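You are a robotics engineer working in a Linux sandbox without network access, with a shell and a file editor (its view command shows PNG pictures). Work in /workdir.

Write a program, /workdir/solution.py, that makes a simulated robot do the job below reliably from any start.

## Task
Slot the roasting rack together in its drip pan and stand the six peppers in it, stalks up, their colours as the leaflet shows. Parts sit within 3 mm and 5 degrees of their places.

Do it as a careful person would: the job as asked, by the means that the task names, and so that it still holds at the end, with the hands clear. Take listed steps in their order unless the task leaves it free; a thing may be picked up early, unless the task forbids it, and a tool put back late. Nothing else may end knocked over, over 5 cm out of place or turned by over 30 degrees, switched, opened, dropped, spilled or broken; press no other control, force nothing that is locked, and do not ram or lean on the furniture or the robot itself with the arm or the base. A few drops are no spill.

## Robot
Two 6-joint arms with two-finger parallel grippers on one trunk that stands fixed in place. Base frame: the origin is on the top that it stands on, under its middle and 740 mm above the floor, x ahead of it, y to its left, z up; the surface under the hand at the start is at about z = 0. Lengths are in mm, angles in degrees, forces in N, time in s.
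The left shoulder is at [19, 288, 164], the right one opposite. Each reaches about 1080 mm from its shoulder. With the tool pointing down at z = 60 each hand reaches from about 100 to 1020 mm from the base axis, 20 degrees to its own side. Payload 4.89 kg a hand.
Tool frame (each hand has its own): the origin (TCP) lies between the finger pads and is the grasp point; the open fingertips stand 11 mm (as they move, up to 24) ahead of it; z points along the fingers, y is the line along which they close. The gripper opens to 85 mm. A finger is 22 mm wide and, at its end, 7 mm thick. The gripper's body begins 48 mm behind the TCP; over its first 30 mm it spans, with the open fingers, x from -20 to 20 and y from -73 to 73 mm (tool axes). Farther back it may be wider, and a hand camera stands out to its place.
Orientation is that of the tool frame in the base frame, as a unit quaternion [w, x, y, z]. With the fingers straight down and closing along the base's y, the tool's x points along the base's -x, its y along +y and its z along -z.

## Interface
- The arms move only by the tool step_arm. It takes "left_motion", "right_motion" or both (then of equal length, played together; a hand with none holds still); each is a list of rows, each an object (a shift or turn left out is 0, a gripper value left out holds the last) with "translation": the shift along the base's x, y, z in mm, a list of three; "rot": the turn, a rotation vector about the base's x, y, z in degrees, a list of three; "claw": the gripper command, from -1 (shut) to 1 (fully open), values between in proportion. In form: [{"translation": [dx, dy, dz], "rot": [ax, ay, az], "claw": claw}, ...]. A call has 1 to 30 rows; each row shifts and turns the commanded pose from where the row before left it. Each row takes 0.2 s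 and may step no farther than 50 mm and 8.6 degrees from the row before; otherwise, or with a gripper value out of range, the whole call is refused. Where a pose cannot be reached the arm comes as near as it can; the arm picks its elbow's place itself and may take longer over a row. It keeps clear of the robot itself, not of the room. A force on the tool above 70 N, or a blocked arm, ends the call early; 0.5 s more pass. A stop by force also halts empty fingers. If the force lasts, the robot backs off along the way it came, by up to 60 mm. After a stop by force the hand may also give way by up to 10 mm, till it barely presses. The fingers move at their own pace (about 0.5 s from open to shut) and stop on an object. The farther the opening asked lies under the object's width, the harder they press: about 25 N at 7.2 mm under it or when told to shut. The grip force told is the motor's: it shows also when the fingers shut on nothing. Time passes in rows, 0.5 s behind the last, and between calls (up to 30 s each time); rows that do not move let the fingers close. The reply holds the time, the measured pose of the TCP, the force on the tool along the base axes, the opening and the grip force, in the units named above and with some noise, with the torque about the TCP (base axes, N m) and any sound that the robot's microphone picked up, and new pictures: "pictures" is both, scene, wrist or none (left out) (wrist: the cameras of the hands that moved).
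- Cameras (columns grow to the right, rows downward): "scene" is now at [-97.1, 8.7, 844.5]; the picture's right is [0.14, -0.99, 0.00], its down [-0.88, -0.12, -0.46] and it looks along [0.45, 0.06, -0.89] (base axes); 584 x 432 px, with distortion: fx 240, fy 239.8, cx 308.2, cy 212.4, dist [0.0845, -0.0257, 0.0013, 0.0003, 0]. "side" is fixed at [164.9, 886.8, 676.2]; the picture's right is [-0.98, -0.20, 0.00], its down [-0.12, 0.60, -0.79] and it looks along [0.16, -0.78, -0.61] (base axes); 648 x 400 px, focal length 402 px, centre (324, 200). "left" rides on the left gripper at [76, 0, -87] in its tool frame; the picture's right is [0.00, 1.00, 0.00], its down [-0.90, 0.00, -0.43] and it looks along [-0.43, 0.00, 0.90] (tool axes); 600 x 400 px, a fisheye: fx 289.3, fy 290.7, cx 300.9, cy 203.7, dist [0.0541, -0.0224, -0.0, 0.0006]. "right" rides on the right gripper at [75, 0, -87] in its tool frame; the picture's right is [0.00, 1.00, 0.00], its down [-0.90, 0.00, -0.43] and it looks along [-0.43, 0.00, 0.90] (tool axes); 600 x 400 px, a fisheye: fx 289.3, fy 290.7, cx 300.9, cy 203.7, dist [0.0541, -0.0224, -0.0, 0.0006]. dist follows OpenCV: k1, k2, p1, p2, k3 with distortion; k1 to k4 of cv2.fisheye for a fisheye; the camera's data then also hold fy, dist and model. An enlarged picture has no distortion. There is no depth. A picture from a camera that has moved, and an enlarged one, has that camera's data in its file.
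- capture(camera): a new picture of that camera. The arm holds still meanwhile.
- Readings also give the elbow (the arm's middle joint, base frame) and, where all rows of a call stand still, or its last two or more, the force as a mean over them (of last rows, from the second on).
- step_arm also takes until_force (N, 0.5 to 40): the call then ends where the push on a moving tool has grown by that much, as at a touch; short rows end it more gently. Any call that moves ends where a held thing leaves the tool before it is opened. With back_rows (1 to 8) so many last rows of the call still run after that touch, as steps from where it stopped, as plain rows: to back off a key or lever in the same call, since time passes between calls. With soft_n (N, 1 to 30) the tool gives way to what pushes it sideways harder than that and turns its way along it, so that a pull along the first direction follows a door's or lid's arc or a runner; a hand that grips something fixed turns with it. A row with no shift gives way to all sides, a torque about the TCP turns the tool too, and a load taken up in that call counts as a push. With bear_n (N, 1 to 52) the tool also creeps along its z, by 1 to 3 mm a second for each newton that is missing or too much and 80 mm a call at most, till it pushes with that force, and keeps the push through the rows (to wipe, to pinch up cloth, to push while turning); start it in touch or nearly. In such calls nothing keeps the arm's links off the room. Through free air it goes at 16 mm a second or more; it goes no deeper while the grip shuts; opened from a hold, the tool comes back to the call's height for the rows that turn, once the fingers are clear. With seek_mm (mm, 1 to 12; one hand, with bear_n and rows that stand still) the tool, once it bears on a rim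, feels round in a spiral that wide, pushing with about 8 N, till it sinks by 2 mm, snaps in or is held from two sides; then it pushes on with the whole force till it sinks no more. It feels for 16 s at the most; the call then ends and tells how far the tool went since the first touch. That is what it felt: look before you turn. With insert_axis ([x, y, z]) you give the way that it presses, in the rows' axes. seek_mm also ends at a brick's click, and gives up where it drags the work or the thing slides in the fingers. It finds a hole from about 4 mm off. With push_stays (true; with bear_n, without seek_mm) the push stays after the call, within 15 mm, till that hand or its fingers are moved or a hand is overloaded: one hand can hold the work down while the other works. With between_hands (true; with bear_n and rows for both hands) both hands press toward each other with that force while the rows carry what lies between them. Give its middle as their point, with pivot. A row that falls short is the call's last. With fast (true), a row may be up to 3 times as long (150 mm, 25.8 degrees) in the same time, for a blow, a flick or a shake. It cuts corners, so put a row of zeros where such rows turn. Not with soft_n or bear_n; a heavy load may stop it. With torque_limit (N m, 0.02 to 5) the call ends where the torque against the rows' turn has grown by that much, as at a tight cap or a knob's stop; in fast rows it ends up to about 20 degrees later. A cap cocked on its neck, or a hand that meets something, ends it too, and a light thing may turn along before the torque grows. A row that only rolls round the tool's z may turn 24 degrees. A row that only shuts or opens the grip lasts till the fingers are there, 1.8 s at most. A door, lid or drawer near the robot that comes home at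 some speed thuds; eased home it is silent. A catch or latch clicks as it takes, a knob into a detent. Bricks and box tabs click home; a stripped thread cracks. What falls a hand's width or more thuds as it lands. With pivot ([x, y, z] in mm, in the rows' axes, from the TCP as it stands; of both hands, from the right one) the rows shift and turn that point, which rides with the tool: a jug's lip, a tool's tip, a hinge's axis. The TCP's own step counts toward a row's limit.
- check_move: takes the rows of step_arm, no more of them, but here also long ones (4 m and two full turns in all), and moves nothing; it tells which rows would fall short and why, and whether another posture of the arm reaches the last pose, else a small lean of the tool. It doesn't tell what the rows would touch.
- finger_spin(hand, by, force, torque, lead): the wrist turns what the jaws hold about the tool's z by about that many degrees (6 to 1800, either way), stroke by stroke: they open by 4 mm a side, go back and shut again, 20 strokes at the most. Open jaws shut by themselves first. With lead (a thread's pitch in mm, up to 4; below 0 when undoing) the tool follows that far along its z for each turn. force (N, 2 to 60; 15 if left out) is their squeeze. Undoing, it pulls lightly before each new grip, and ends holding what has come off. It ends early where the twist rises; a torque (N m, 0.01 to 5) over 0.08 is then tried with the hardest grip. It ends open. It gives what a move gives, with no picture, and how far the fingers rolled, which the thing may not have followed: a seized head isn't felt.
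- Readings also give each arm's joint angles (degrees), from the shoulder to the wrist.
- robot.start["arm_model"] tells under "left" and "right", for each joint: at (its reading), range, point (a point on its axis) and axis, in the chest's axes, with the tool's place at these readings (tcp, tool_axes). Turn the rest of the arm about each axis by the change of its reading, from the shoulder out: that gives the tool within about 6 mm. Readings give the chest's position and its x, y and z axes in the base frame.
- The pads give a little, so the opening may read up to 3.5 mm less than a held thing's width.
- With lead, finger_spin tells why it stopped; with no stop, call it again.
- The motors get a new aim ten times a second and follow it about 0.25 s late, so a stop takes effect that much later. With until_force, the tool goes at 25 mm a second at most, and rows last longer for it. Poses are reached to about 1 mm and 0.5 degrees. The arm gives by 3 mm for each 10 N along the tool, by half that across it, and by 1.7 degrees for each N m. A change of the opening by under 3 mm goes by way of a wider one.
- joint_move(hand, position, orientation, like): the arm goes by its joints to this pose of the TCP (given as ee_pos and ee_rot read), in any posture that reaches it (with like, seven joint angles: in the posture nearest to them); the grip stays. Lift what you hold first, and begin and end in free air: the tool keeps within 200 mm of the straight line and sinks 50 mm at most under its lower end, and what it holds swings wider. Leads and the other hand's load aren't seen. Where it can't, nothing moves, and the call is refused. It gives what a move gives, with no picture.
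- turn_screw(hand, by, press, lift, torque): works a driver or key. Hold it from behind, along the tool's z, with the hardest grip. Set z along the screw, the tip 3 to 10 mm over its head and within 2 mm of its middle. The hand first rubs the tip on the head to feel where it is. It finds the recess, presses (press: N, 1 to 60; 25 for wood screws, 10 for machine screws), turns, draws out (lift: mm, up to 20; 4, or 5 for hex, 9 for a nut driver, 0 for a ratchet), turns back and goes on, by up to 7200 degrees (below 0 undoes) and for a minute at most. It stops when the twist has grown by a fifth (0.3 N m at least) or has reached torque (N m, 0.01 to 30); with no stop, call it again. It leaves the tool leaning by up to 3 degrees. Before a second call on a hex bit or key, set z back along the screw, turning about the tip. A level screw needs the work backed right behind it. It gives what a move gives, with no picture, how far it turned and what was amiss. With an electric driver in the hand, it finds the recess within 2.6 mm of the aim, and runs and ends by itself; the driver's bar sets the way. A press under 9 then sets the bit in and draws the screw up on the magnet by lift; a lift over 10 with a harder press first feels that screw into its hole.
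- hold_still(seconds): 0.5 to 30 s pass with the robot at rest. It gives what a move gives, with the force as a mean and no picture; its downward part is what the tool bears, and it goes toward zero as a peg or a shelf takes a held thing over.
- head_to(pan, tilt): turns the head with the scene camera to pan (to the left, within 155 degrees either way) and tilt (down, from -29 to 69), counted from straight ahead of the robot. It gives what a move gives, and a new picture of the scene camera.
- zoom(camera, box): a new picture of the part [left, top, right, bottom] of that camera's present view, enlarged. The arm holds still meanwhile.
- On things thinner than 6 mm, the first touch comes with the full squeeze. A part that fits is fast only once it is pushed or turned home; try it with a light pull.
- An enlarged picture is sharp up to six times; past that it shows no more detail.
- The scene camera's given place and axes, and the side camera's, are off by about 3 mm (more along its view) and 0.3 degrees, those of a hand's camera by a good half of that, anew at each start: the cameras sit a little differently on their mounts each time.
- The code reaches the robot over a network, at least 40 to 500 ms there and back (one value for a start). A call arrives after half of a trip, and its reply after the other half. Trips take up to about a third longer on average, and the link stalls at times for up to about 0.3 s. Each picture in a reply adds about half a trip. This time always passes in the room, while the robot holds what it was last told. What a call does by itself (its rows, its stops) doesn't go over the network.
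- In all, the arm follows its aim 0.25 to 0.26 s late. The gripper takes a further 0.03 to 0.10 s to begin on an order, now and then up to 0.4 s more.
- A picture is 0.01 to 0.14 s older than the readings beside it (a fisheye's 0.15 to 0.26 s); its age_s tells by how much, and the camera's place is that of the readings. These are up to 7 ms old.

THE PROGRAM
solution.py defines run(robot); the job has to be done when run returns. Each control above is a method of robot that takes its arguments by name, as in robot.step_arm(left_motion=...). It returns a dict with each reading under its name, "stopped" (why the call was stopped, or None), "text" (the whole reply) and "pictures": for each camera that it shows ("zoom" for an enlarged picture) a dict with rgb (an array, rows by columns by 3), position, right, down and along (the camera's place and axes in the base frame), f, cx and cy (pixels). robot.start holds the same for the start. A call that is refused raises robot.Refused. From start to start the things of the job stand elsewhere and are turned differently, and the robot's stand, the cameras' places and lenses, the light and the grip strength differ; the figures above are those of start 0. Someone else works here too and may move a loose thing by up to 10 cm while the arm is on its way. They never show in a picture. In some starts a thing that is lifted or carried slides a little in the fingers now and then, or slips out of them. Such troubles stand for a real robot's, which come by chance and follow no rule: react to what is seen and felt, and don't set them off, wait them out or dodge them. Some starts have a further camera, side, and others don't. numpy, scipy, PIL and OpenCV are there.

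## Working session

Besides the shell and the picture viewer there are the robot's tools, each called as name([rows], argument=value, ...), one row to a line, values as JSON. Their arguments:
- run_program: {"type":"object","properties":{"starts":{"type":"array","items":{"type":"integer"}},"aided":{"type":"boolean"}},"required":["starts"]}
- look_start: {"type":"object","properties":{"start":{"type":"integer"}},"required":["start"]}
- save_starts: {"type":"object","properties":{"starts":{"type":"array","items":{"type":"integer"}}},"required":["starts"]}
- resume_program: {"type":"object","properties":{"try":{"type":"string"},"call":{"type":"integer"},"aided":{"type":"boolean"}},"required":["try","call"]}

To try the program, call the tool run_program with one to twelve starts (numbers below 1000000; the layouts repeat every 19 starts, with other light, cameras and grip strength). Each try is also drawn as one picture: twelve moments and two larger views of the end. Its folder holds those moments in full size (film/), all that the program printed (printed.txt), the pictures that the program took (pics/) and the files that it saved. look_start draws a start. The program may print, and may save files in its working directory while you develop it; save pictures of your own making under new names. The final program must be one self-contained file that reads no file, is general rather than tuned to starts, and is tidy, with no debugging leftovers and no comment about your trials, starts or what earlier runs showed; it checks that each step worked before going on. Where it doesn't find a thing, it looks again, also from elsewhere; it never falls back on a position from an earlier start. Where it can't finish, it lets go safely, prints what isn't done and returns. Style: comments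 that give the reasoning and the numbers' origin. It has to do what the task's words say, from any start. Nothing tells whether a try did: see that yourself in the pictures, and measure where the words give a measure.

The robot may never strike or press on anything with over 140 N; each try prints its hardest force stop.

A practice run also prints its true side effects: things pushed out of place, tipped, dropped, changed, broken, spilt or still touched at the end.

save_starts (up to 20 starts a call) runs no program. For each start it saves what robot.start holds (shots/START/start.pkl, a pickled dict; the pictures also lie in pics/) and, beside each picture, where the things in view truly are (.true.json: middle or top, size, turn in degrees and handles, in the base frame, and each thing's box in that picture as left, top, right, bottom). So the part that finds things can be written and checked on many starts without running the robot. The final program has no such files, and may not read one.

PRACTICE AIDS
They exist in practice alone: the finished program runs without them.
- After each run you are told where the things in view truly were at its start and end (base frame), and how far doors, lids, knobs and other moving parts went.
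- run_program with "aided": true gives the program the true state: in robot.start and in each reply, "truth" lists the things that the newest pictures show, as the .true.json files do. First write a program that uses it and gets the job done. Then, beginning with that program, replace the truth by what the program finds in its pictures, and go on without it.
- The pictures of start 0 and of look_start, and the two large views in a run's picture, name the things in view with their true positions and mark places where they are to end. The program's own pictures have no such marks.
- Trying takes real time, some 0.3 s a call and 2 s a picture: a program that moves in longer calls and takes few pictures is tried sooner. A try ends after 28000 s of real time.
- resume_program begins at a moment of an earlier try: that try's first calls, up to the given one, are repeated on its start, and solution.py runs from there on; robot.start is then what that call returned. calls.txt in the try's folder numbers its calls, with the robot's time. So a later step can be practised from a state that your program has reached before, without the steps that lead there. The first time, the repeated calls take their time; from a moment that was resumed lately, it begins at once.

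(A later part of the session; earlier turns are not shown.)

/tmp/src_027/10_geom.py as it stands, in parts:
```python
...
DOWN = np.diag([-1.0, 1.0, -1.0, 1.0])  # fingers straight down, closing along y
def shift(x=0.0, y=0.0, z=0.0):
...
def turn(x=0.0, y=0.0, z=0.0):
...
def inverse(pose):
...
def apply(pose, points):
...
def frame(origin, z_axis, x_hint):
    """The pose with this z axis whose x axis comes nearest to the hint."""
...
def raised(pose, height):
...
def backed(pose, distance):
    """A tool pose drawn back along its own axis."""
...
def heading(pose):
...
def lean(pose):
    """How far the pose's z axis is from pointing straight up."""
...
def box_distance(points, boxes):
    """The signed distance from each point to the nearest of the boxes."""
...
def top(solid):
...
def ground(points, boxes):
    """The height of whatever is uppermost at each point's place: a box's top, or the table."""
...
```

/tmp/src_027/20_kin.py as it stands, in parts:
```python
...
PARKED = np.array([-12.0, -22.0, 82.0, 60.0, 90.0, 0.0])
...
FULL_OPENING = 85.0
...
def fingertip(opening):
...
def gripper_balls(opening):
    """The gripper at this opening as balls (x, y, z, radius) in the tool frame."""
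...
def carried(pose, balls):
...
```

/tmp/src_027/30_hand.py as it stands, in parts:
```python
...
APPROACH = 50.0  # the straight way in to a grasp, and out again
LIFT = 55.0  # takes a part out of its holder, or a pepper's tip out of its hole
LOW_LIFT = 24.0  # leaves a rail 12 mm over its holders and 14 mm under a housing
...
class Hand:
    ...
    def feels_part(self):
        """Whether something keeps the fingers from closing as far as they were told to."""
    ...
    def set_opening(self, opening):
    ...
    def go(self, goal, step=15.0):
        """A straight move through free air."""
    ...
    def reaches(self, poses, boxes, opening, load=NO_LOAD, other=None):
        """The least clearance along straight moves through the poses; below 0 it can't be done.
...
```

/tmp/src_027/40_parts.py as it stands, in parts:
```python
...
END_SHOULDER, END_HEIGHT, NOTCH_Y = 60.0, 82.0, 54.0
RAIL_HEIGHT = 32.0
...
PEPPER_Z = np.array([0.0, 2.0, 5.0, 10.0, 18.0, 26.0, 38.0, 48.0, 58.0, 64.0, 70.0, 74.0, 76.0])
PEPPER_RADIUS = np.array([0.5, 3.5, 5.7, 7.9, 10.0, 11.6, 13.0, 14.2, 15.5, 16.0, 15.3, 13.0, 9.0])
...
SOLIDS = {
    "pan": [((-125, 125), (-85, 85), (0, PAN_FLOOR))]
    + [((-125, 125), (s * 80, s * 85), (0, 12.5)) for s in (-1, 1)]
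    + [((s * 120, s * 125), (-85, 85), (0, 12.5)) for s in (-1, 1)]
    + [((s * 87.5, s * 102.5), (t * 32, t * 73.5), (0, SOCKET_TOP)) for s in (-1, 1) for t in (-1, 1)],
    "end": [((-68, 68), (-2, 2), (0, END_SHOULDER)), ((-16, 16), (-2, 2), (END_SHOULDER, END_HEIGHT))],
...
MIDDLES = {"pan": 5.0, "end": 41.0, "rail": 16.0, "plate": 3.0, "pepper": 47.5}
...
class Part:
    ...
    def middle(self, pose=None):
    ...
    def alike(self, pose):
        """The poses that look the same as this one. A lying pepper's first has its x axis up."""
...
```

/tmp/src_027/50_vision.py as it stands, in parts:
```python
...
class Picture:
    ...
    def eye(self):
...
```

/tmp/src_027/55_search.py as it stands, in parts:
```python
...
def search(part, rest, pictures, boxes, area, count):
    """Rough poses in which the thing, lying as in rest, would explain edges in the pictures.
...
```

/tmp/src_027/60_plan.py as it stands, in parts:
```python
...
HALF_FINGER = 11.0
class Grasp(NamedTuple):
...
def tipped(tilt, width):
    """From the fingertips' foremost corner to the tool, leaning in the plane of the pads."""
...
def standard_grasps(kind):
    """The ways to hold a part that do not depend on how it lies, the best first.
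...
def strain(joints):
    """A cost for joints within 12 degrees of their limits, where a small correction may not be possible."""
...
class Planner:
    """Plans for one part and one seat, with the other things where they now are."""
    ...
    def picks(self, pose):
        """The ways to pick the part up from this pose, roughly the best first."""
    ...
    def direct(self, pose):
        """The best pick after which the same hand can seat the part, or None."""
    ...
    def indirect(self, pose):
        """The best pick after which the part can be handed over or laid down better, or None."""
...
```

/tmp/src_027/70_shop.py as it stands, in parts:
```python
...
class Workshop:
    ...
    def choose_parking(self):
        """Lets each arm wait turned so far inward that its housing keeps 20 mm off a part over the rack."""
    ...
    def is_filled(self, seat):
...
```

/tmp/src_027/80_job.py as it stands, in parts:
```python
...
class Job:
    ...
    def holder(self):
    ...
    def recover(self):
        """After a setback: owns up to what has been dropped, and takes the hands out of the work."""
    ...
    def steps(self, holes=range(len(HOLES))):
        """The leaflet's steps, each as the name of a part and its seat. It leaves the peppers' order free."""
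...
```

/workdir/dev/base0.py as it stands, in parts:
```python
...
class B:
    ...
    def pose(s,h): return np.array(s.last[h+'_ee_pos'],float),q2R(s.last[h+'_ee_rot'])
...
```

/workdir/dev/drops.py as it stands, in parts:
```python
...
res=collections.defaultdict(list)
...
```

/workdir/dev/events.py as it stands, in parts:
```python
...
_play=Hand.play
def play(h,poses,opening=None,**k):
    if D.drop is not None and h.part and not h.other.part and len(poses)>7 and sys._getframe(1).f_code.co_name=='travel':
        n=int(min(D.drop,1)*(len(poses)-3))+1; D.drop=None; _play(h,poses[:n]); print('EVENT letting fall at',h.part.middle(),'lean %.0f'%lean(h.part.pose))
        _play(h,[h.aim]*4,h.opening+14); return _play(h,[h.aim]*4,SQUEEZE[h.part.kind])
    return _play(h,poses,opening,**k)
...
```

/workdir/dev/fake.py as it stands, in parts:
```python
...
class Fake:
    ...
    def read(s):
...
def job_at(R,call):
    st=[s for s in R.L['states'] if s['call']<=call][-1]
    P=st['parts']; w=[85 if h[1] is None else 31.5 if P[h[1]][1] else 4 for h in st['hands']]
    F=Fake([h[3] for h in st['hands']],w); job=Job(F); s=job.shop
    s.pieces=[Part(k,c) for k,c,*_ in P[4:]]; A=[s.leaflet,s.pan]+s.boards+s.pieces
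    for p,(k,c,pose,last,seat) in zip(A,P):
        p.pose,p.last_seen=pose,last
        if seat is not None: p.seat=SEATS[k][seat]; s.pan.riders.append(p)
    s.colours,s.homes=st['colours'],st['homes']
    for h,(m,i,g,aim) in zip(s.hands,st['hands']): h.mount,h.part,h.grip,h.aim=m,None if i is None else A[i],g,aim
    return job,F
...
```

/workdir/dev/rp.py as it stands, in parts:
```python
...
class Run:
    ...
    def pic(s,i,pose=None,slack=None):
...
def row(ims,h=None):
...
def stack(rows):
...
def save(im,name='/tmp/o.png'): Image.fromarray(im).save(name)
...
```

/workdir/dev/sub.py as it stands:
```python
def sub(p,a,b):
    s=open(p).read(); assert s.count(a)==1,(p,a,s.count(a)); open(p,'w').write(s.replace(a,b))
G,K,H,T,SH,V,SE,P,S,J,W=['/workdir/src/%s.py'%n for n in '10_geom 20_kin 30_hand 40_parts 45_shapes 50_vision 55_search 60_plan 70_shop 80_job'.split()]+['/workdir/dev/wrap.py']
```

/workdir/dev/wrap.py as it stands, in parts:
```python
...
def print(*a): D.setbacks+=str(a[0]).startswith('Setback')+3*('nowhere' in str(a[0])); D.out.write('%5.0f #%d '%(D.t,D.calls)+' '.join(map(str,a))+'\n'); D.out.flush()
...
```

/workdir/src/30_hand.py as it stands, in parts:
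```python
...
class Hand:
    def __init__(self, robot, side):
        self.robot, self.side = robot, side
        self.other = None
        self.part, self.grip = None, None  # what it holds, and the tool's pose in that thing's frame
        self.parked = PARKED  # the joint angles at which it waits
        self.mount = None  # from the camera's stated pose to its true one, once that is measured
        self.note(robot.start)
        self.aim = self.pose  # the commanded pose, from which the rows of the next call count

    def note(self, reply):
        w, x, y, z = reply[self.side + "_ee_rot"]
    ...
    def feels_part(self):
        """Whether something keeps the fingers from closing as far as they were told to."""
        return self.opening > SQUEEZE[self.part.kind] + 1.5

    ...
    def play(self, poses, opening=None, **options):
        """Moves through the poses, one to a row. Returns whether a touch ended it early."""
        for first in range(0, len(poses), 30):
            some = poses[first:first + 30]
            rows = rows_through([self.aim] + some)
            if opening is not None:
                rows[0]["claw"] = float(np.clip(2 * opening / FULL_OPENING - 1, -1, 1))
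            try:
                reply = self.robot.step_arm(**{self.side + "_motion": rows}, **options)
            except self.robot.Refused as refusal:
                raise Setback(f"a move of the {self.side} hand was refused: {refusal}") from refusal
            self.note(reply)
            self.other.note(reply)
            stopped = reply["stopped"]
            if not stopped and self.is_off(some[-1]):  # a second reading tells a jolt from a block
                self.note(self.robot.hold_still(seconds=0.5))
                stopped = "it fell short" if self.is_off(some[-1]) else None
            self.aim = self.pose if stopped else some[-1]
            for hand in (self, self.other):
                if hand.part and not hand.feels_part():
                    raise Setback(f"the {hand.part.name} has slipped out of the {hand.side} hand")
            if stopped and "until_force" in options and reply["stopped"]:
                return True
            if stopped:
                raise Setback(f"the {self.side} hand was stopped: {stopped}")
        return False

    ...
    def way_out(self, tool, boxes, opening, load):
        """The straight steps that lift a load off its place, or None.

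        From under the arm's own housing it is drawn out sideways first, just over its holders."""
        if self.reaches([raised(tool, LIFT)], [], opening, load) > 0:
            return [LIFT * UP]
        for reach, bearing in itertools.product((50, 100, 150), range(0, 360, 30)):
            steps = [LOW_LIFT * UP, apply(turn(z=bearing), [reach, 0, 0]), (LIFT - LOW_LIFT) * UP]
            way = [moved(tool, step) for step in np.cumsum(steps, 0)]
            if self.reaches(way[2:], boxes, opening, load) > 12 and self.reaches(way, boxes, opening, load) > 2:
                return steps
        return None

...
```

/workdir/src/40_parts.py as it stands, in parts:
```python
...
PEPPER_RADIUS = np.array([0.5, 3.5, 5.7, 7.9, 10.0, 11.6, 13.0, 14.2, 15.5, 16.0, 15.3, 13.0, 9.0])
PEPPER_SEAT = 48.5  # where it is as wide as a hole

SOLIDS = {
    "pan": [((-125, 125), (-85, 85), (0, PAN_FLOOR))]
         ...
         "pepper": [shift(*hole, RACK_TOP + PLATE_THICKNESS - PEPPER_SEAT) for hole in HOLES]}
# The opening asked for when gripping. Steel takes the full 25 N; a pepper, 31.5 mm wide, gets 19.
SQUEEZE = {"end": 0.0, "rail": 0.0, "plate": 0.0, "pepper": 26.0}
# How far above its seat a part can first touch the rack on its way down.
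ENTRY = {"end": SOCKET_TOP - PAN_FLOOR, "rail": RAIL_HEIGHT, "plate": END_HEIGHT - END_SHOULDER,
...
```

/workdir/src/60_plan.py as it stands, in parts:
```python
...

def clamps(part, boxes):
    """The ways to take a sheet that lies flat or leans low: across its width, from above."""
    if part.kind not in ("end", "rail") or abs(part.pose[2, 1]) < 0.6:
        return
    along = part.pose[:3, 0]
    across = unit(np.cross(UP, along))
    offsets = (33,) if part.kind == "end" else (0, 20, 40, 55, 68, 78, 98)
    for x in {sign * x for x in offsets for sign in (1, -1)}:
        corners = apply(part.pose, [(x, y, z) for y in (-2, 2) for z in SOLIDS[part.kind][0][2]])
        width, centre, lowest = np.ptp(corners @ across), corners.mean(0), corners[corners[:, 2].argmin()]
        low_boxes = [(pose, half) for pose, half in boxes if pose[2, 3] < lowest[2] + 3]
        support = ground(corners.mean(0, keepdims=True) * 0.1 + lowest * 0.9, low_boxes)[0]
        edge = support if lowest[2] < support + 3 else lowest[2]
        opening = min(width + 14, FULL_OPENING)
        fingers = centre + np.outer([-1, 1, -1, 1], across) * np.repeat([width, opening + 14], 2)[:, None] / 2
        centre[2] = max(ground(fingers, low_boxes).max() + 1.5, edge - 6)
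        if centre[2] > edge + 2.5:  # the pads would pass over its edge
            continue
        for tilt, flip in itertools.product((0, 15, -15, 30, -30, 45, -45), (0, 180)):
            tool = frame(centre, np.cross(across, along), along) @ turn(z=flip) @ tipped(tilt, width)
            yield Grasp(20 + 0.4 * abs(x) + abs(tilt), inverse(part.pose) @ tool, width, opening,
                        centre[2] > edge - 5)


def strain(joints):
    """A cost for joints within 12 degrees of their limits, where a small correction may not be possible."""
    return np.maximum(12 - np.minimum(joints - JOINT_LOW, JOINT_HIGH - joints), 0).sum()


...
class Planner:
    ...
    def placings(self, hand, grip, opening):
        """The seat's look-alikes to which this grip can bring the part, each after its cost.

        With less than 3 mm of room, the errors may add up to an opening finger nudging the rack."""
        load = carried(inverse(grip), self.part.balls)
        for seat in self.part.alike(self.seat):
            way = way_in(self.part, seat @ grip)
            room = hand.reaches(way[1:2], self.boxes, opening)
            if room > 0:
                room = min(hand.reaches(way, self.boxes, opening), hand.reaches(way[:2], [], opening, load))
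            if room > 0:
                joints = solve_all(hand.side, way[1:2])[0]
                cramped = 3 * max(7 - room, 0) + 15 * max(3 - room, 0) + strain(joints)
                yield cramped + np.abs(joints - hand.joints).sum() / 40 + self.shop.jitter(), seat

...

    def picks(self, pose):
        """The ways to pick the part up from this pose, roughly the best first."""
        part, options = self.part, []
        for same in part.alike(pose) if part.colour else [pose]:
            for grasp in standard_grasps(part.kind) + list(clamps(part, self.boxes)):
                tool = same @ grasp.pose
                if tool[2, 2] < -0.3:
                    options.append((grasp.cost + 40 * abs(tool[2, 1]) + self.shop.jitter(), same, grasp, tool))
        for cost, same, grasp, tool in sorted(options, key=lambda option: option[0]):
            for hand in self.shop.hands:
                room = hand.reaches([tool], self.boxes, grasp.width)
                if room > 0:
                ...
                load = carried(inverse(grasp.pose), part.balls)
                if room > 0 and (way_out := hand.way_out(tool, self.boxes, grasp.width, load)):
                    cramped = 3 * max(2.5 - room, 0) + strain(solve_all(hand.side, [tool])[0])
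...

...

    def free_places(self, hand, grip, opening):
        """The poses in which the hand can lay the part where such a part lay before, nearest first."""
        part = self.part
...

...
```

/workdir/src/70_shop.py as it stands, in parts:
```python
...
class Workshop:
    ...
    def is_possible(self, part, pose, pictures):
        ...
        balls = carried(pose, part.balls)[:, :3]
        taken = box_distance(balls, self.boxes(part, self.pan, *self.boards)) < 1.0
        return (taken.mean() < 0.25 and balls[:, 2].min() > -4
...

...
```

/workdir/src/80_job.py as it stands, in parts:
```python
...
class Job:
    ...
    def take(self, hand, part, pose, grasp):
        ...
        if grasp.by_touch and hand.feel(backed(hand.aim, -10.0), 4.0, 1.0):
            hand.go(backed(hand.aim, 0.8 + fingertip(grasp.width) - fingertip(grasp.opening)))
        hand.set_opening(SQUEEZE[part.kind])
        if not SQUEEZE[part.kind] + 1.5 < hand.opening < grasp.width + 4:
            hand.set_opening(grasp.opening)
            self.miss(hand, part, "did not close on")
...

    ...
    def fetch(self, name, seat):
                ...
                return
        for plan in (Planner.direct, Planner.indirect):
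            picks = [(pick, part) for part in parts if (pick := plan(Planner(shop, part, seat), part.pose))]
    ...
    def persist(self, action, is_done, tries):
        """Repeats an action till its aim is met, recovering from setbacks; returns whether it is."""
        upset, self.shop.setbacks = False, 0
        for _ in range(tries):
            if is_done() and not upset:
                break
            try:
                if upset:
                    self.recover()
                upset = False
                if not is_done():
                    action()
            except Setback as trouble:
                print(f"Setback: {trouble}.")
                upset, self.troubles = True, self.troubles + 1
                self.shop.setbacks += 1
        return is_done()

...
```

```bash
cd /workdir; cat > /tmp/a.py <<'E'
exec(open('/workdir/dev/fake.py').read())
R=Run('027_start133'); job,F=job_at(R,640); s=job.shop
p=[q for q in s.pieces if q.name=='green pepper' and q.seat is None][0]; p.pose=p.pose if p.pose is not None else p.last_seen
print(p.middle(),lean(p.pose),p.pose[:3,2],apply(inverse(s.pan.pose),p.middle()),heading(s.pan.pose)); s.choose_parking()
boxes=s.boxes(p); res=[]
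for same in p.alike(p.pose):
  for slant,flip,deep,z,op in itertools.product((30,45,60,75,90,105,120,135),(0,180),(16,20),(64,50,30),(39,36)):
    w=2*np.interp(z,PEPPER_Z,PEPPER_RADIUS)
    g=shift(z=z) @ turn(y=slant) @ DOWN @ turn(z=flip) @ shift(z=-deep); tool=same@g
    if tool[2,2]>-0.3: continue
    b=carried(tool,gripper_balls(round(w+op-31.5))); d=np.minimum(box_distance(b[:,:3],boxes),b[:,2])-b[:,3]
    res.append((d.min(),slant,flip,deep,z,op,round(tool[2,1],2),b[d.argmin(),:3].round(),[h.reaches([tool],boxes,w) if d.min()>-1 else None for h in s.hands]))
res.sort(key=lambda r:-r[0])
for r in res[:14]: print(r)
print()
for r in [r for r in res if r[3]==16 and r[4]==64][:5]: print(r)
E
python3 /tmp/a.py; cat dev/drops.py | head -30; grep -l "letting fall" runs/*/log.txt | wc -l;  grep "letting fall" runs/*/log.txt | wc -l; grep "within reach" runs/02[1-7]*/log.txt | cut -d: -f1 | uniq -c
```

```text
[299.66 -31.62  19.49] 77.31194071360356 [-0.97 -0.07  0.22] [-137.18   43.31   19.49] 90.61977317564961
(np.float64(1.1646477413701826), 30, 0, 20, 64, 39, np.float64(0.0), array([290., -56.,  29.]), [-8.049941585941738, 0.5474422493672417])
(np.float64(1.1646477413701826), 30, 180, 20, 64, 39, np.float64(0.0), array([290., -56.,  29.]), [-8.049941585941738, 0.5474422493672417])
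(np.float64(0.8263433288533824), 30, 0, 20, 64, 36, np.float64(0.0), array([290., -54.,  29.]), [-8.049941585941738, 0.5474422493672417])
(np.float64(0.8263433288533824), 30, 180, 20, 64, 36, np.float64(0.0), array([290., -54.,  29.]), [-8.049941585941738, 0.5474422493672417])
(np.float64(-0.3137770773609576), 45, 180, 20, 64, 39, np.float64(0.0), array([291., -56.,  27.]), [-1.052468096311289, -1.0524680963111983])
(np.float64(-0.31377707736096117), 45, 0, 20, 64, 39, np.float64(0.0), array([291., -56.,  27.]), [-1.0524680963112925, -1.0524680963112019])
(np.float64(-0.71571707738826), 45, 0, 20, 64, 36, np.float64(0.0), array([292., -54.,  27.]), [-1.0524680963112925, -1.0524680963112019])
(np.float64(-0.71571707738826), 45, 180, 20, 64, 36, np.float64(0.0), array([292., -54.,  27.]), [-1.052468096311289, -1.0524680963111983])
(np.float64(-1.5730859750739272), 30, 180, 16, 64, 39, np.float64(0.0), array([293., -56.,  26.]), [None, None])
(np.float64(-1.5730859750739308), 30, 0, 16, 64, 39, np.float64(0.0), array([293., -56.,  26.]), [None, None])
(np.float64(-1.8328772192944625), 45, 0, 20, 64, 39, np.float64(-0.33), array([274., -13.,  12.]), [None, None])
(np.float64(-1.8328772192944625), 45, 180, 20, 64, 39, np.float64(0.33), array([274., -13.,  12.]), [None, None])
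(np.float64(-1.8955349896057685), 30, 0, 16, 64, 36, np.float64(0.0), array([293., -54.,  26.]), [None, None])
(np.float64(-1.8955349896057685), 30, 180, 16, 64, 36, np.float64(0.0), array([293., -54.,  26.]), [None, None])

(np.float64(-1.5730859750739272), 30, 180, 16, 64, 39, np.float64(0.0), array([293., -56.,  26.]), [None, None])
(np.float64(-1.5730859750739308), 30, 0, 16, 64, 39, np.float64(0.0), array([293., -56.,  26.]), [None, None])
(np.float64(-1.8955349896057685), 30, 0, 16, 64, 36, np.float64(0.0), array([293., -54.,  26.]), [None, None])
(np.float64(-1.8955349896057685), 30, 180, 16, 64, 36, np.float64(0.0), array([293., -54.,  26.]), [None, None])
(np.float64(-2.6685955418487772), 45, 0, 16, 64, 39, np.float64(-0.33), array([276., -14.,   9.]), [None, None])
import glob,re,sys,collections,numpy as np
res=collections.defaultdict(list)
for d in sorted(sum((glob.glob('/workdir/runs/'+p) for p in sys.argv[1:]),[])):
    L=open(d+'/log.txt').read().split('\n'); drop={}
    for l in L:
        m=re.search(r'DROP (\S+) hole \[\s*(\S+)\s+(\S+)\]',l)
        if m: drop[(float(m[2]),float(m[3]))]=float(m[1])
    fin=[l for l in L if 'FINAL' in l]
    if not fin: continue
    P=[(m[1],np.array(m[2].split(),float),int(m[3])) for m in re.finditer(r'(red |yell|gree)\[([^\]]*)\]/(\d+)',fin[0])]
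    flip=1 if any(n=='gree' and p[0]<-40 and p[1]>0 for n,p,t in P) and 0 else None
    # the program's frame may be the true one turned round: tell by the found pan's heading
    import pickle; st=pickle.load(open(d+'/log.pkl','rb'))['states'][-1]; pan=st['parts'][1][2]
    T=[t for t in pickle.load(open(d+'/log.pkl','rb'))['pics'][0]['truth'] if t['name']=='drip pan']
    if not T: T=[t for q in pickle.load(open(d+'/log.pkl','rb'))['pics'] for t in q['truth'] if t['name']=='drip pan']
    sg=np.sign(np.cos(np.arctan2(pan[1,0],pan[0,0])-np.radians(T[0]['yaw'])))
    for n,p,t in P:
        k=min(drop,key=lambda k:np.linalg.norm(sg*p[:2]-k)); res[drop[k]].append(t)
for k in sorted(res): print(k,len(res[k]),'mean %.2f'%np.mean(res[k]),np.bincount(res[k]))
9
17
     36 runs/027_start133/log.txt
     38 runs/027_start134/log.txt
     18 runs/027_start138/log.txt
```

```bash
cd /workdir; grep -L "EVENT" runs/*/log.txt | xargs grep -H "slipped" | cut -c1-160; echo; ls runs | cut -c1-3 | uniq -c | tr '\n' ' '; echo; for f in $(ls runs/02[0-7]*/log.txt); do grep -H "measure" $f | python3 -c "
import sys,re
for l in sys.stdin:
    m=re.search(r'(\d+_start\d+).*#(\d+).*measure (.*) s(\S+) n\d+ moved\[(.*?)\] (\S+)deg',l)
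    if m:
        v=[float(x) for x in m[5].split()]; d=sum(x*x for x in v)**.5
        if d>5 or float(m[6])>6: print(m[1],m[2],m[3],'%.0fmm'%d,m[6]+'deg')
"; done | awk '{k=$1; a[k]=a[k]" | "$3" "$4" "$5" "$6} END{for(k in a) print k a[k]}' | sort | cut -c1-220
```

```text
runs/018_start6/log.txt:  428 #204 Setback: the plate has slipped out of the left hand.
runs/019_start113/log.txt:  461 #205 Setback: the rail has slipped out of the left hand.
runs/020_start104/log.txt:  404 #216 Setback: the rail has slipped out of the right hand.
runs/020_start113/log.txt:  379 #174 Setback: the rail has slipped out of the right hand.

      1 002       1 003       1 004       1 005       1 006       1 007       1 008       1 009       1 010       1 011       2 012       2 013       8 014       1 015       2 016       4 017       4 018      12 019      12 020       1 021       1 022       1 023       1 024      12 025      10 026      10 027 
020_start104 | rail 2mm 13.2deg 
020_start109 | rail 11mm 16.8deg  | rail 5mm 19.6deg 
020_start113 | rail 10mm 11.0deg  | rail 16mm 14.5deg  | rail 9mm 29.9deg 
020_start116 | rail 10mm 13.9deg  | rail 11mm 9.5deg  | rail 16mm 37.4deg 
020_start118 | rail 16mm 13.2deg  | rail 14mm 28.6deg 
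020_start119 | rail 13mm 14.1deg 
020_start120 | end 5mm 0.1deg  | rail 7mm 0.6deg 
020_start124 | rail 13mm 15.9deg 
020_start126 | rail 18mm 14.1deg  | rail 14mm 28.4deg 
021_start118 | rail 14mm 11.2deg  | rail 25mm 10.0deg 
022_start118 | rail 13mm 11.8deg 
026_start145 | end 5mm 0.4deg 
027_start127 | rail 5mm 2.8deg  | rail 55mm 0.3deg  | red pepper 8mm 35.2deg
027_start132 | rail 7mm 2.1deg 
027_start145 | plate 6mm 0.2deg 
```

```bash
cd /workdir; cat > dev/fallen.py <<'E'
# share of plausible fallen poses from which the planner finds a pick
exec(open('/workdir/dev/fake.py').read())
def surface(p):
    if p.colour: return np.array([(r*np.cos(a),r*np.sin(a),z) for z,r in zip(PEPPER_Z,PEPPER_RADIUS) for a in np.linspace(0,6.28,12)]+[(0,0,92)])
    P=[]
    for xs,ys,zs in SOLIDS[p.kind]:
        P+=list(itertools.product(*[np.linspace(a,b,2+int((b-a)/6)) for a,b in (xs,ys,zs)]))
    return np.array(P)
def settle(p,xy,yaw,boxes,rng):
    base=turn(y=90) if p.colour else turn(x=90*rng.choice([-1,1])) if p.kind!='plate' else np.eye(4)
    base=base@shift(z=-(50 if p.colour else 33 if p.kind=='end' else MIDDLES[p.kind])); S=surface(p)
    g=np.mgrid[-170:170:2.,-170:170:2.].reshape(2,-1).T+xy; H=ground(np.column_stack([g,0*g[:,0]]),boxes).reshape(170,170)
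    def pose(v): return shift(xy[0]+v[2],xy[1]+v[3])@turn(z=yaw+v[4])@turn(v[0],v[1])@base
    def z(v):
        q=apply(pose(v),S); i=np.clip(((q[:,:2]-xy+170)/2+.5).astype(int),0,169); return (H[i[:,0],i[:,1]]-q[:,2]).max()
    v=np.zeros(5); best=z(v); sc=np.array([0,1,.7,.7,1]) if p.colour else np.array([1,1,.1,.1,.1])
    for step in np.geomspace(12,.3,500):
        w=v+rng.normal(size=5)*step*sc*(rng.uniform(size=5)<.6); h=z(w)
        if h<best-0.02*np.abs(w-v)[2:].sum() and np.abs(w[:2]).max()<60 and np.abs(w[2:4]).max()<45: v,best=w,h
    return raised(pose(v),best)
def cases(n,seed,kinds):
    rng=np.random.default_rng(seed); runs=sorted(glob.glob('/workdir/runs/026_*')); Rs={}
    for k in range(n):
        r=os.path.basename(runs[rng.integers(len(runs))]); R=Rs.setdefault(r,None) or Run(r); Rs[r]=R
        kind=kinds[k%len(kinds)]
        sts=[st for st in R.L['states'] if any(h[1] is not None and st['parts'][h[1]][0]==kind for h in st['hands'])]
        st=sts[rng.integers(len(sts))]; job,F=job_at(R,st['call']); s=job.shop; h=job.holder(); p=h.part; a=p.middle()
        for h in s.hands: h.part=None; h.joints=PARKED
        s.choose_parking(); name,seat=next((nm,se) for nm,se in job.steps() if not s.is_filled(se) and nm==p.name)
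        b=p.middle(s.pan.pose@seat); t=rng.uniform(0,1); xy=(a*(1-t)+b*t)[:2]+rng.normal(size=2)*25
        p.pose=settle(p,xy,rng.uniform(0,360),s.boxes(p),rng); yield k,r,job,p,seat
if __name__=='__main__':
    res={}
    for k,r,job,p,seat in cases(int(sys.argv[1]),int(sys.argv[2]),sys.argv[3].split(',')):
        t=time.time(); s=job.shop; how='NONE'
        for nm in ('direct','indirect','anyhow'):
            if hasattr(Planner,nm) and (pick:=getattr(Planner,nm)(Planner(s,p,seat),p.pose)): how=nm; break
        res.setdefault(p.kind,[]).append(how)
        if how in('NONE','anyhow'): print(k,r,p.kind,how,'at',p.middle().round(),'pan',apply(inverse(s.pan.pose),p.middle()).round()[:2],'riders',len(s.pan.riders),'slope x %.0f z %.0f'%tuple(np.degrees(np.arcsin(p.pose[2,[0,2]]))),'%.0fs'%(time.time()-t),flush=True)
    for k,v in res.items(): print(k,{h:v.count(h) for h in set(v)})
E
(timeout 560 python3 dev/fallen.py 40 1 end,rail > /tmp/f1.txt 2>&1 &  timeout 560 python3 dev/fallen.py 40 2 pepper,pepper,pepper,plate > /tmp/f2.txt 2>&1; wait); cat /tmp/f1.txt /tmp/f2.txt
```

```text
8 026_start144 end NONE at [322. -46.  24.] pan [162. -13.] riders 1 slope x 4 z -11 0s
17 026_start145 rail NONE at [183. 366.  43.] pan [142. 140.] riders 2 slope x -21 z -7 72s
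18 026_start138 end NONE at [277.  53.  27.] pan [104.  24.] riders 1 slope x 2 z 15 0s
22 026_start145 end NONE at [84. 99. 21.] pan [-40. -78.] riders 0 slope x -1 z 23 1s
30 026_start132 end NONE at [240.  11.  21.] pan [   3. -177.] riders 1 slope x 10 z -22 1s
end {'indirect': 15, 'NONE': 4, 'direct': 1}
rail {'indirect': 19, 'NONE': 1}
14 026_start137 pepper NONE at [316.  24.  14.] pan [142. -21.] riders 9 slope x -83 z 7 2s
17 026_start139 pepper NONE at [163.  99.  82.] pan [-43. -14.] riders 5 slope x -83 z 7 2s
18 026_start149 pepper NONE at [354.  24.  18.] pan [153.  94.] riders 6 slope x -84 z -6 2s
21 026_start145 pepper NONE at [194. 120.  34.] pan [ 71. -94.] riders 7 slope x -39 z -51 0s
24 026_start127 pepper NONE at [ 311. -185.   24.] pan [347.  42.] riders 6 slope x -83 z 7 1s
32 026_start127 pepper NONE at [271. 132.  82.] pan [ 37. -32.] riders 10 slope x -83 z 7 2s
36 026_start144 pepper NONE at [295. -87.  27.] pan [195. -50.] riders 8 slope x -75 z 15 2s
37 026_start145 pepper NONE at [ 35. 284.  14.] pan [-24. 115.] riders 10 slope x -83 z 7 1s
38 026_start149 pepper NONE at [323.  26.  14.] pan [151.  63.] riders 5 slope x -83 z 7 2s
pepper {'indirect': 6, 'NONE': 9, 'direct': 15}
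plate {'direct': 10}
```

```bash
cd /workdir; cat > /tmp/a.py <<'E'
exec(open('/workdir/dev/fallen.py').read().split("if __name__")[0])
def G(z,slant,flip,deep):
    w=2*np.interp(z,PEPPER_Z,PEPPER_RADIUS) if z<80 else 7
    return w,shift(z=z) @ turn(y=slant) @ DOWN @ turn(z=flip) @ shift(z=deep-fingertip(w))
for k,r,job,p,seat in cases(int(sys.argv[1]),int(sys.argv[2]),['pepper']):
    s=job.shop; pl=Planner(s,p,seat)
    if next(pl.picks(p.pose),None):
        if not(pl.direct(p.pose) or pl.indirect(p.pose)): print(k,'std pick only',p.middle().round())
        continue
    boxes=s.boxes(p); out={}
    for z in (64,45,25,86):
        opts=[]
        for same,slant,flip,deep in itertools.product(p.alike(p.pose),(15,30,45,60,75,90,105,120,135,150),(0,180),(3,)):
            w,g=G(z,slant,flip,deep); tool=same@g
            if tool[2,2]>-0.3: continue
            b=carried(tool,gripper_balls(round(w+6))); d=(np.minimum(box_distance(b[:,:3],boxes),b[:,2])-b[:,3]).min()
            if d>-1.5: opts.append((d,slant,w,tool))
        opts.sort(key=lambda o:-o[0]); out[z]=None
        for d,slant,w,tool in opts[:60]:
            room=max(h.reaches([backed(tool,APPROACH),tool,raised(tool,LIFT)],boxes,w+6) for h in s.hands)
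            if room>-1.5: out[z]=(slant,round(room,1)); break
    print(k,p.middle().round(),'pan',apply(inverse(s.pan.pose),p.middle()).round()[:2],'riders',len(s.pan.riders),out,flush=True)
E
(timeout 560 python3 /tmp/a.py 60 3 > /tmp/f1.txt 2>&1 &  timeout 560 python3 /tmp/a.py 60 4 > /tmp/f2.txt 2>&1; wait); cat /tmp/f1.txt /tmp/f2.txt
```

```text
1 [286. -32.  16.] pan [140. -45.] riders 5 {64: None, 45: None, 25: None, 86: (60, 3.0)}
4 [319.  24.  14.] pan [143. -17.] riders 7 {64: None, 45: None, 25: None, 86: (75, 7.9)}
12 [232.  23.  18.] pan [154. -28.] riders 5 {64: (135, 5.1), 45: (90, 6.3), 25: (90, 0.4), 86: None}
14 [312. -33.  27.] pan [ 117. -188.] riders 5 {64: (75, 4.7), 45: (75, -0.4), 25: None, 86: (75, 10.0)}
15 [294. 114.  82.] pan [64. 34.] riders 10 {64: (75, 2.7), 45: (90, 9.7), 25: (90, 7.2), 86: (120, 3.7)}
19 [308.  28.  24.] pan [131.  54.] riders 10 {64: None, 45: (105, -1.3), 25: (105, 3.0), 86: None}
21 [233.  16.  22.] pan [140. -21.] riders 10 {64: (90, 2.0), 45: None, 25: None, 86: (90, 7.9)}
24 [357.  24.  14.] pan [152.  97.] riders 8 {64: (90, 1.3), 45: (90, 2.7), 25: (90, 1.0), 86: (60, 7.5)}
25 [289. -77.  36.] pan [184. -52.] riders 10 {64: (105, 4.5), 45: (105, 9.0), 25: (105, 13.7), 86: None}
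26 [ 292. -141.   30.] pan [247. -65.] riders 9 {64: (150, 1.3), 45: (90, 8.3), 25: (105, 8.0), 86: (105, -0.8)}
29 [313. 214.  82.] pan [-46.   7.] riders 6 {64: None, 45: (105, 0.1), 25: (90, 7.2), 86: (105, 2.4)}
32 [311. -43.  36.] pan [219.  52.] riders 7 {64: (105, 4.5), 45: (105, 9.0), 25: (105, 14.0), 86: (135, 2.3)}
35 [130. 201.  94.] pan [38.  5.] riders 10 {64: (75, 0.5), 45: (75, 1.5), 25: None, 86: (75, 7.2)}
42 [316.  13.  25.] pan [153. -22.] riders 10 {64: (150, 7.8), 45: (90, 3.4), 25: (120, 7.1), 86: None}
46 [304. -84.  26.] pan [ 107. -323.] riders 6 {64: (90, 5.1), 45: (90, 5.7), 25: (90, 5.2), 86: (90, 5.2)}
47 [330.  95.  82.] pan [74.  5.] riders 9 {64: (75, 2.9), 45: None, 25: None, 86: (90, 14.1)}
50 [ 257. -193.   24.] pan [ 130. -348.] riders 8 {64: (45, 0.3), 45: None, 25: None, 86: (90, 14.1)}
52 [281. -33.  24.] pan [  87. -135.] riders 7 {64: (120, 11.6), 45: (90, 6.9), 25: (120, 7.1), 86: (120, 2.0)}
0 [358. -18.  14.] pan [143.  28.] riders 10 {64: None, 45: (90, 2.5), 25: (90, 0.9), 86: (105, 2.5)}
17 [263.  27.  14.] pan [150.   3.] riders 7 {64: None, 45: None, 25: None, 86: (75, 4.6)}
18 [333.  22.  18.] pan [139.  41.] riders 6 {64: None, 45: None, 25: None, 86: (75, 5.9)}
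20 [297. 142.  82.] pan [35. 36.] riders 8 {64: None, 45: None, 25: (105, -1.2), 86: (60, 5.2)}
22 [242. -18.  14.] pan [  46. -123.] riders 5 {64: (90, 2.1), 45: (75, -0.0), 25: None, 86: (105, 10.9)}
29 [363.  25.  14.] pan [149.  26.] riders 7 {64: None, 45: None, 25: None, 86: (75, 8.6)}
30 [326.  25.  14.] pan [142. -11.] riders 8 {64: None, 45: None, 25: None, 86: (90, 3.0)}
34 [353. 119.  23.] pan [57. 92.] riders 5 {64: (60, 0.3), 45: (90, 5.9), 25: (60, 3.0), 86: (45, 0.0)}
35 [314.  27.  14.] pan [150.  54.] riders 5 {64: None, 45: None, 25: (105, -0.8), 86: (75, 4.1)}
40 [151. 180.  82.] pan [ 51. -24.] riders 10 {64: (105, 2.4), 45: (90, 9.7), 25: (45, 3.4), 86: (90, 5.4)}
44 [208. -54.  24.] pan [ -28. -243.] riders 6 {64: (120, 0.9), 45: (90, 9.7), 25: (90, 7.2), 86: (90, 3.6)}
45 [284. -41.  33.] pan [219.  26.] riders 10 {64: (105, 3.2), 45: (105, 5.8), 25: (105, 9.2), 86: (135, 1.1)}
46 [ 297. -246.   29.] pan [405.  26.] riders 8 {64: (120, 3.2), 45: (105, 9.0), 25: (135, 13.4), 86: None}
47 [224.  39.  35.] pan [139. -36.] riders 5 {64: (135, 11.3), 45: (120, 15.2), 25: (90, 1.6), 86: None}
49 [ 287. -139.   24.] pan [304.  13.] riders 6 {64: None, 45: (90, 1.0), 25: (90, 7.2), 86: (90, 4.7)}
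53 [ 317. -140.   27.] pan [252. -40.] riders 7 {64: None, 45: None, 25: (90, 6.2), 86: (90, 7.3)}
54 [377. -34.  27.] pan [ 180. -171.] riders 7 {64: (75, 4.7), 45: (75, -0.4), 25: (90, -1.0), 86: (60, 10.0)}
56 [283.  83.  82.] pan [ 78. -20.] riders 9 {64: (15, 5.7), 45: (90, -1.3), 25: (105, 3.6), 86: (90, 14.1)}
59 [304. -94.  29.] pan [  67. -284.] riders 5 {64: (135, 1.2), 45: (90, 8.6), 25: (75, 6.3), 86: (90, 7.1)}
```

```bash
cd /workdir; cat > /tmp/e.py <<'E'
exec(open('/workdir/dev/sub.py').read())
s=open(P).read(); a=s.index('def clamps('); b=s.index('def strain(')
s=s[:a]+'''def makeshift_grasps(kind):
    """More ways to hold a pepper that has rolled into a corner: anywhere along it, or by its stalk.

    The pads go only 3 mm past its axis. They meet it at their edge, 11 mm toward its thick end."""
    for z, slant, flip in itertools.product((64, 45, 25, 88) * (kind == "pepper"), range(30, 151, 15), (0, 180)):
        width = 2 * np.interp(min(z + HALF_FINGER, 64), PEPPER_Z, PEPPER_RADIUS) if z < PEPPER_Z[-1] else STALK
        pose = shift(z=z) @ turn(y=slant) @ DOWN @ turn(z=flip) @ shift(z=3 - fingertip(width))
        yield Grasp(20 + abs(z - 60) + abs(slant - 80) / 3, pose, width, max(width + 7, 22))


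# Points (x, z) on opposite edges of a sheet, between which it may be clamped; an end's tab is last.
SPANS = {"end": [((x, 0), (x, END_SHOULDER)) for x in (-33, 33)] + [((-16, 72), (16, 72))],
         "rail": [((x, 0), (x, RAIL_HEIGHT)) for x in (0, 20, -20, 40, -40, 55, -55, 68, -68, 78, -78, 98, -98)]}


def clamps(part, boxes):
    """The ways to take a sheet that lies flat or leans low: by two opposite edges, from above.

    The hand may roll with the sheet's lean, so that one finger stays over what that leans on."""
    down = -part.pose[:3, 1] * np.sign(part.pose[2, 1])
    for span in SPANS.get(part.kind, []) * int(down[2] < -0.6):
        corners = apply(part.pose, [(x, y, z) for x, z in span for y in (-2, 2)])
        square = frame(corners.mean(0), down, np.cross(corners[2] - corners[0], down))
        lever = abs(apply(inverse(square), part.middle())[0])
        below = [solid for solid in boxes if top(solid) < corners[:, 2].max() + 3]
        lowest = 0.9 * corners[corners[:, 2].argmin()] + 0.1 * corners.mean(0)
        gap = corners[:, 2].min() - ground(lowest[None], below)[0]
        slope = np.degrees(np.arctan(-square[2, 1] / square[2, 2]))
        for roll in np.linspace(slope, 0, 1 + int(abs(slope) / 6)):
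            axes = square @ turn(x=roll)
            local = apply(inverse(axes), corners)
            # Within 3 mm of what lies under it, the lower edge is taken to rest on that.
            width, edge = np.ptp(local[:, 1]), local[:, 2].max() + gap * (abs(gap) < 3)
            opening = min(width + (14 if roll == slope else 9), FULL_OPENING)
            depth = edge + 6
            for side in (-1, 1):
                tip = apply(axes, [(0, side * y, 0) for y in (width / 2, width / 2 + 7, opening / 2 + 7)])
                depth = min(depth, (tip[:2, 2].min() - ground(tip, below).max() - 1.5) / -axes[2, 2])
            if depth < edge - 3.5:  # the pads would pass over its edge
                continue
            for tilt, flip in itertools.product((0, 15, -15, 30, -30, 45, -45), (0, 180)):
                tool = axes @ shift(z=depth) @ turn(z=flip) @ tipped(tilt, width)
                yield Grasp(20 + 0.4 * lever + abs(tilt) + 10 * max(edge - 1.5 - depth, 0),
                            inverse(part.pose) @ tool, width, opening, depth < edge + 5)


'''+s[b:]
open(P,'w').write(s)
sub(P,'''    def picks(self, pose):
        """The ways to pick the part up from this pose, roughly the best first."""
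        part, options = self.part, []
        for same in part.alike(pose) if part.colour else [pose]:
            for grasp in standard_grasps(part.kind) + list(clamps(part, self.boxes)):
''','''    def picks(self, pose, more=(), margin=0.0):
        """The ways to pick the part up from this pose, roughly the best first."""
        part, options = self.part, []
        grasps = [*standard_grasps(part.kind), *clamps(part, self.boxes), *more]
        for same in part.alike(pose) if part.colour else [pose]:
            for grasp in grasps:
''')
sub(P,'''                if room > 0:
                    way = [backed(tool, APPROACH), tool, raised(tool, LIFT)]''','''                if room > margin:
                    way = [backed(tool, APPROACH), tool, raised(tool, LIFT)]''')
sub(P,"if room > 0 and (way_out :=","if room > margin and (way_out :=")
sub(P,'''    def free_places(self''','''    def anyhow(self, pose):
        """A pick that at least gets the part out of where it lies, or None. The fingers may graze."""
        picks = itertools.islice(self.picks(pose, makeshift_grasps(self.part.kind), -1.5), 30)
        return min(picks, key=lambda pick: pick.cost, default=None)

    def free_places(self''')
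sub(J,"for plan in (Planner.direct, Planner.indirect):","for plan in (Planner.direct, Planner.indirect, Planner.anyhow):")
sub(T,'''# The opening asked for when gripping. Steel takes the full 25 N; a pepper, 31.5 mm wide, gets 19.
SQUEEZE = {"end": 0.0, "rail": 0.0, "plate": 0.0, "pepper": 26.0}
''','')
sub(T,"PEPPER_SEAT = 48.5  # where it is as wide as a hole\n","PEPPER_SEAT = 48.5  # where it is as wide as a hole\nSTALK = 6.0  # its thickness\n")
sub(J,'''        hand.set_opening(SQUEEZE[part.kind])
        if not SQUEEZE[part.kind] + 1.5 < hand.opening < grasp.width + 4:
''','''        # Steel takes the full 25 N. Asking for 5.5 mm under a pepper's width gives it 19.
        hand.set_opening(grasp.width - 5.5 if part.colour else 0.0)
        if not hand.feels_part() or hand.opening > grasp.width + 4:
''')
sub(J,'''            hand.go(backed(hand.aim, 0.8 + fingertip(grasp.width) - fingertip(grasp.opening)))
''','''            # As they close, the fingertips come forward; but the lower one of a rolled hand also rises.
            rise = (grasp.opening - grasp.width) / 2 * abs(tool[2, 1])
            hand.go(backed(hand.aim, 0.8 + fingertip(grasp.width) - fingertip(grasp.opening) - rise))
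''')
sub(H,"return self.opening > SQUEEZE[self.part.kind] + 1.5","return self.opening > self.asked + 1.5")
sub(H,'''rows of the next call count
''','''rows of the next call count
        self.asked = self.opening  # the commanded opening
''')
sub(H,'''            if opening is not None:
                rows[0]''','''            if opening is not None:
                self.asked = opening
                rows[0]''')
sub(S,"*self.boards)) < 1.0","*self.boards)) < 0")
sub(J,'''        upset, self.shop.setbacks = False, 0
        for _ in range(tries):
            if is_done() and not upset:
                break
            try:
                if upset:
                    self.recover()
                upset = False
                if not is_done():
                    action()
            except Setback as trouble:
                print(f"Setback: {trouble}.")
                upset, self.troubles = True, self.troubles + 1
                self.shop.setbacks += 1
''','''        in_a_row = self.shop.setbacks = 0
        for _ in range(tries):
            if (is_done() and not in_a_row) or in_a_row > 7:
                break
            try:
                if in_a_row:
                    self.recover()
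                if not is_done():
                    action()
                in_a_row = 0
            except Setback as trouble:
                print(f"Setback: {trouble}.")
                in_a_row, self.troubles = in_a_row + 1, self.troubles + 1
                self.shop.setbacks += 1
''')
sub(W,"h.mount,h.part,h.grip,h.aim=m,None if i is None else A[i],g,aim","h.mount,h.part,h.grip,h.aim,h.asked=m,None if i is None else A[i],g,aim,h.opening-4*(i is not None)")
sub('/workdir/dev/fake.py',"h.mount,h.part,h.grip,h.aim=m,None if i is None else A[i],g,aim","h.mount,h.part,h.grip,h.aim,h.asked=m,None if i is None else A[i],g,aim,0")
sub('/workdir/dev/events.py',"    _play(h,[h.aim]*4,h.opening+14); return _play(h,[h.aim]*4,SQUEEZE[h.part.kind])","    p,a,h.part=h.part,h.asked,None; _play(h,[h.aim]*4,h.opening+14); h.part=p; return _play(h,[h.aim]*4,a)")
E
python3 /tmp/e.py; grep -n SQUEEZE src/* dev/*; sed -n 1,147p src/45_shapes.py | grep -n -i "stalk"; (timeout 560 python3 dev/fallen.py 40 1 end,rail > /tmp/f1.txt 2>&1 &  timeout 560 python3 dev/fallen.py 40 2 pepper,pepper,pepper,plate > /tmp/f2.txt 2>&1; wait); cat /tmp/f1.txt /tmp/f2.txt
```

```text
17 026_start145 rail NONE at [183. 366.  43.] pan [142. 140.] riders 2 slope x -21 z -7 237s
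14 026_start137 pepper anyhow at [316.  24.  14.] pan [142. -21.] riders 9 slope x -83 z 7 20s
17 026_start139 pepper anyhow at [163.  99.  82.] pan [-43. -14.] riders 5 slope x -83 z 7 5s
18 026_start149 pepper anyhow at [354.  24.  18.] pan [153.  94.] riders 6 slope x -84 z -6 8s
21 026_start145 pepper anyhow at [194. 120.  34.] pan [ 71. -94.] riders 7 slope x -39 z -51 2s
24 026_start127 pepper anyhow at [ 311. -185.   24.] pan [347.  42.] riders 6 slope x -83 z 7 6s
32 026_start127 pepper anyhow at [271. 132.  82.] pan [ 37. -32.] riders 10 slope x -83 z 7 15s
36 026_start144 pepper anyhow at [295. -87.  27.] pan [195. -50.] riders 8 slope x -75 z 15 5s
37 026_start145 pepper NONE at [ 35. 284.  14.] pan [-24. 115.] riders 10 slope x -83 z 7 12s
38 026_start149 pepper anyhow at [323.  26.  14.] pan [151.  63.] riders 5 slope x -83 z 7 7s
pepper {'direct': 15, 'indirect': 6, 'NONE': 1, 'anyhow': 8}
plate {'direct': 10}
```

```bash
cd /workdir; cat > /tmp/e.py <<'E'
exec(open('/workdir/dev/sub.py').read())
sub(H,'''        for reach, bearing in itertools.product((50, 100, 150), range(0, 360, 30)):
            steps''','''        if self.reaches([raised(tool, LOW_LIFT)], boxes, opening, load) <= 2:
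            return None
        for reach, bearing in itertools.product((50, 100, 150), range(0, 360, 30)):
            steps''')
E
python3 /tmp/e.py; cat > /tmp/a.py <<'E'
exec(open('/workdir/dev/rp.py').read().split("if __name__")[0])
rows=[]
for r,calls in (('027_start133',(623,634)),('027_start136',(367,378))):
    R=Run(r); idx=[i for i,l in enumerate(R.L['pics']) if calls[0]<=l['call']<=calls[1]]
    rows.append(row([R.pic(i).rgb.astype(np.uint8) for i in idx],500))
    print([t for t in R.L['pics'][idx[0]]['truth'] if 'pepper' in t['name']][:2])
save(stack(rows))
E
python3 /tmp/a.py; timeout 500 python3 dev/fallen.py 40 1 end,rail
```

```text
[{'name': 'red pepper', 'centre': [309.0, 162.0, 67.0], 'size': [31.0, 32.0, 94.0], 'yaw': 100.0, 'tilt': 1, 'foot_top_z': [20.0, 114.0]}, {'name': 'yellow pepper', 'centre': [373.0, 107.0, 67.0], 'size': [31.0, 32.0, 94.0], 'yaw': 2.0, 'tilt': 1, 'foot_top_z': [20.0, 115.0]}]
[{'name': 'red pepper', 'centre': [398.0, -173.0, 24.0], 'size': [31.0, 32.0, 94.0], 'yaw': -4.0, 'tilt': 84, 'foot_top_z': [4.0, 45.0]}, {'name': 'yellow pepper', 'centre': [282.0, -120.0, 24.0], 'size': [31.0, 32.0, 94.0], 'yaw': 4.0, 'tilt': 84, 'foot_top_z': [4.0, 45.0]}]
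17 026_start145 rail NONE at [183. 366.  43.] pan [142. 140.] riders 2 slope x -21 z -7 29s
22 026_start145 end NONE at [84. 99. 21.] pan [-40. -78.] riders 0 slope x -1 z 23 13s
end {'direct': 11, 'NONE': 1, 'indirect': 8}
rail {'NONE': 1, 'indirect': 19}
```

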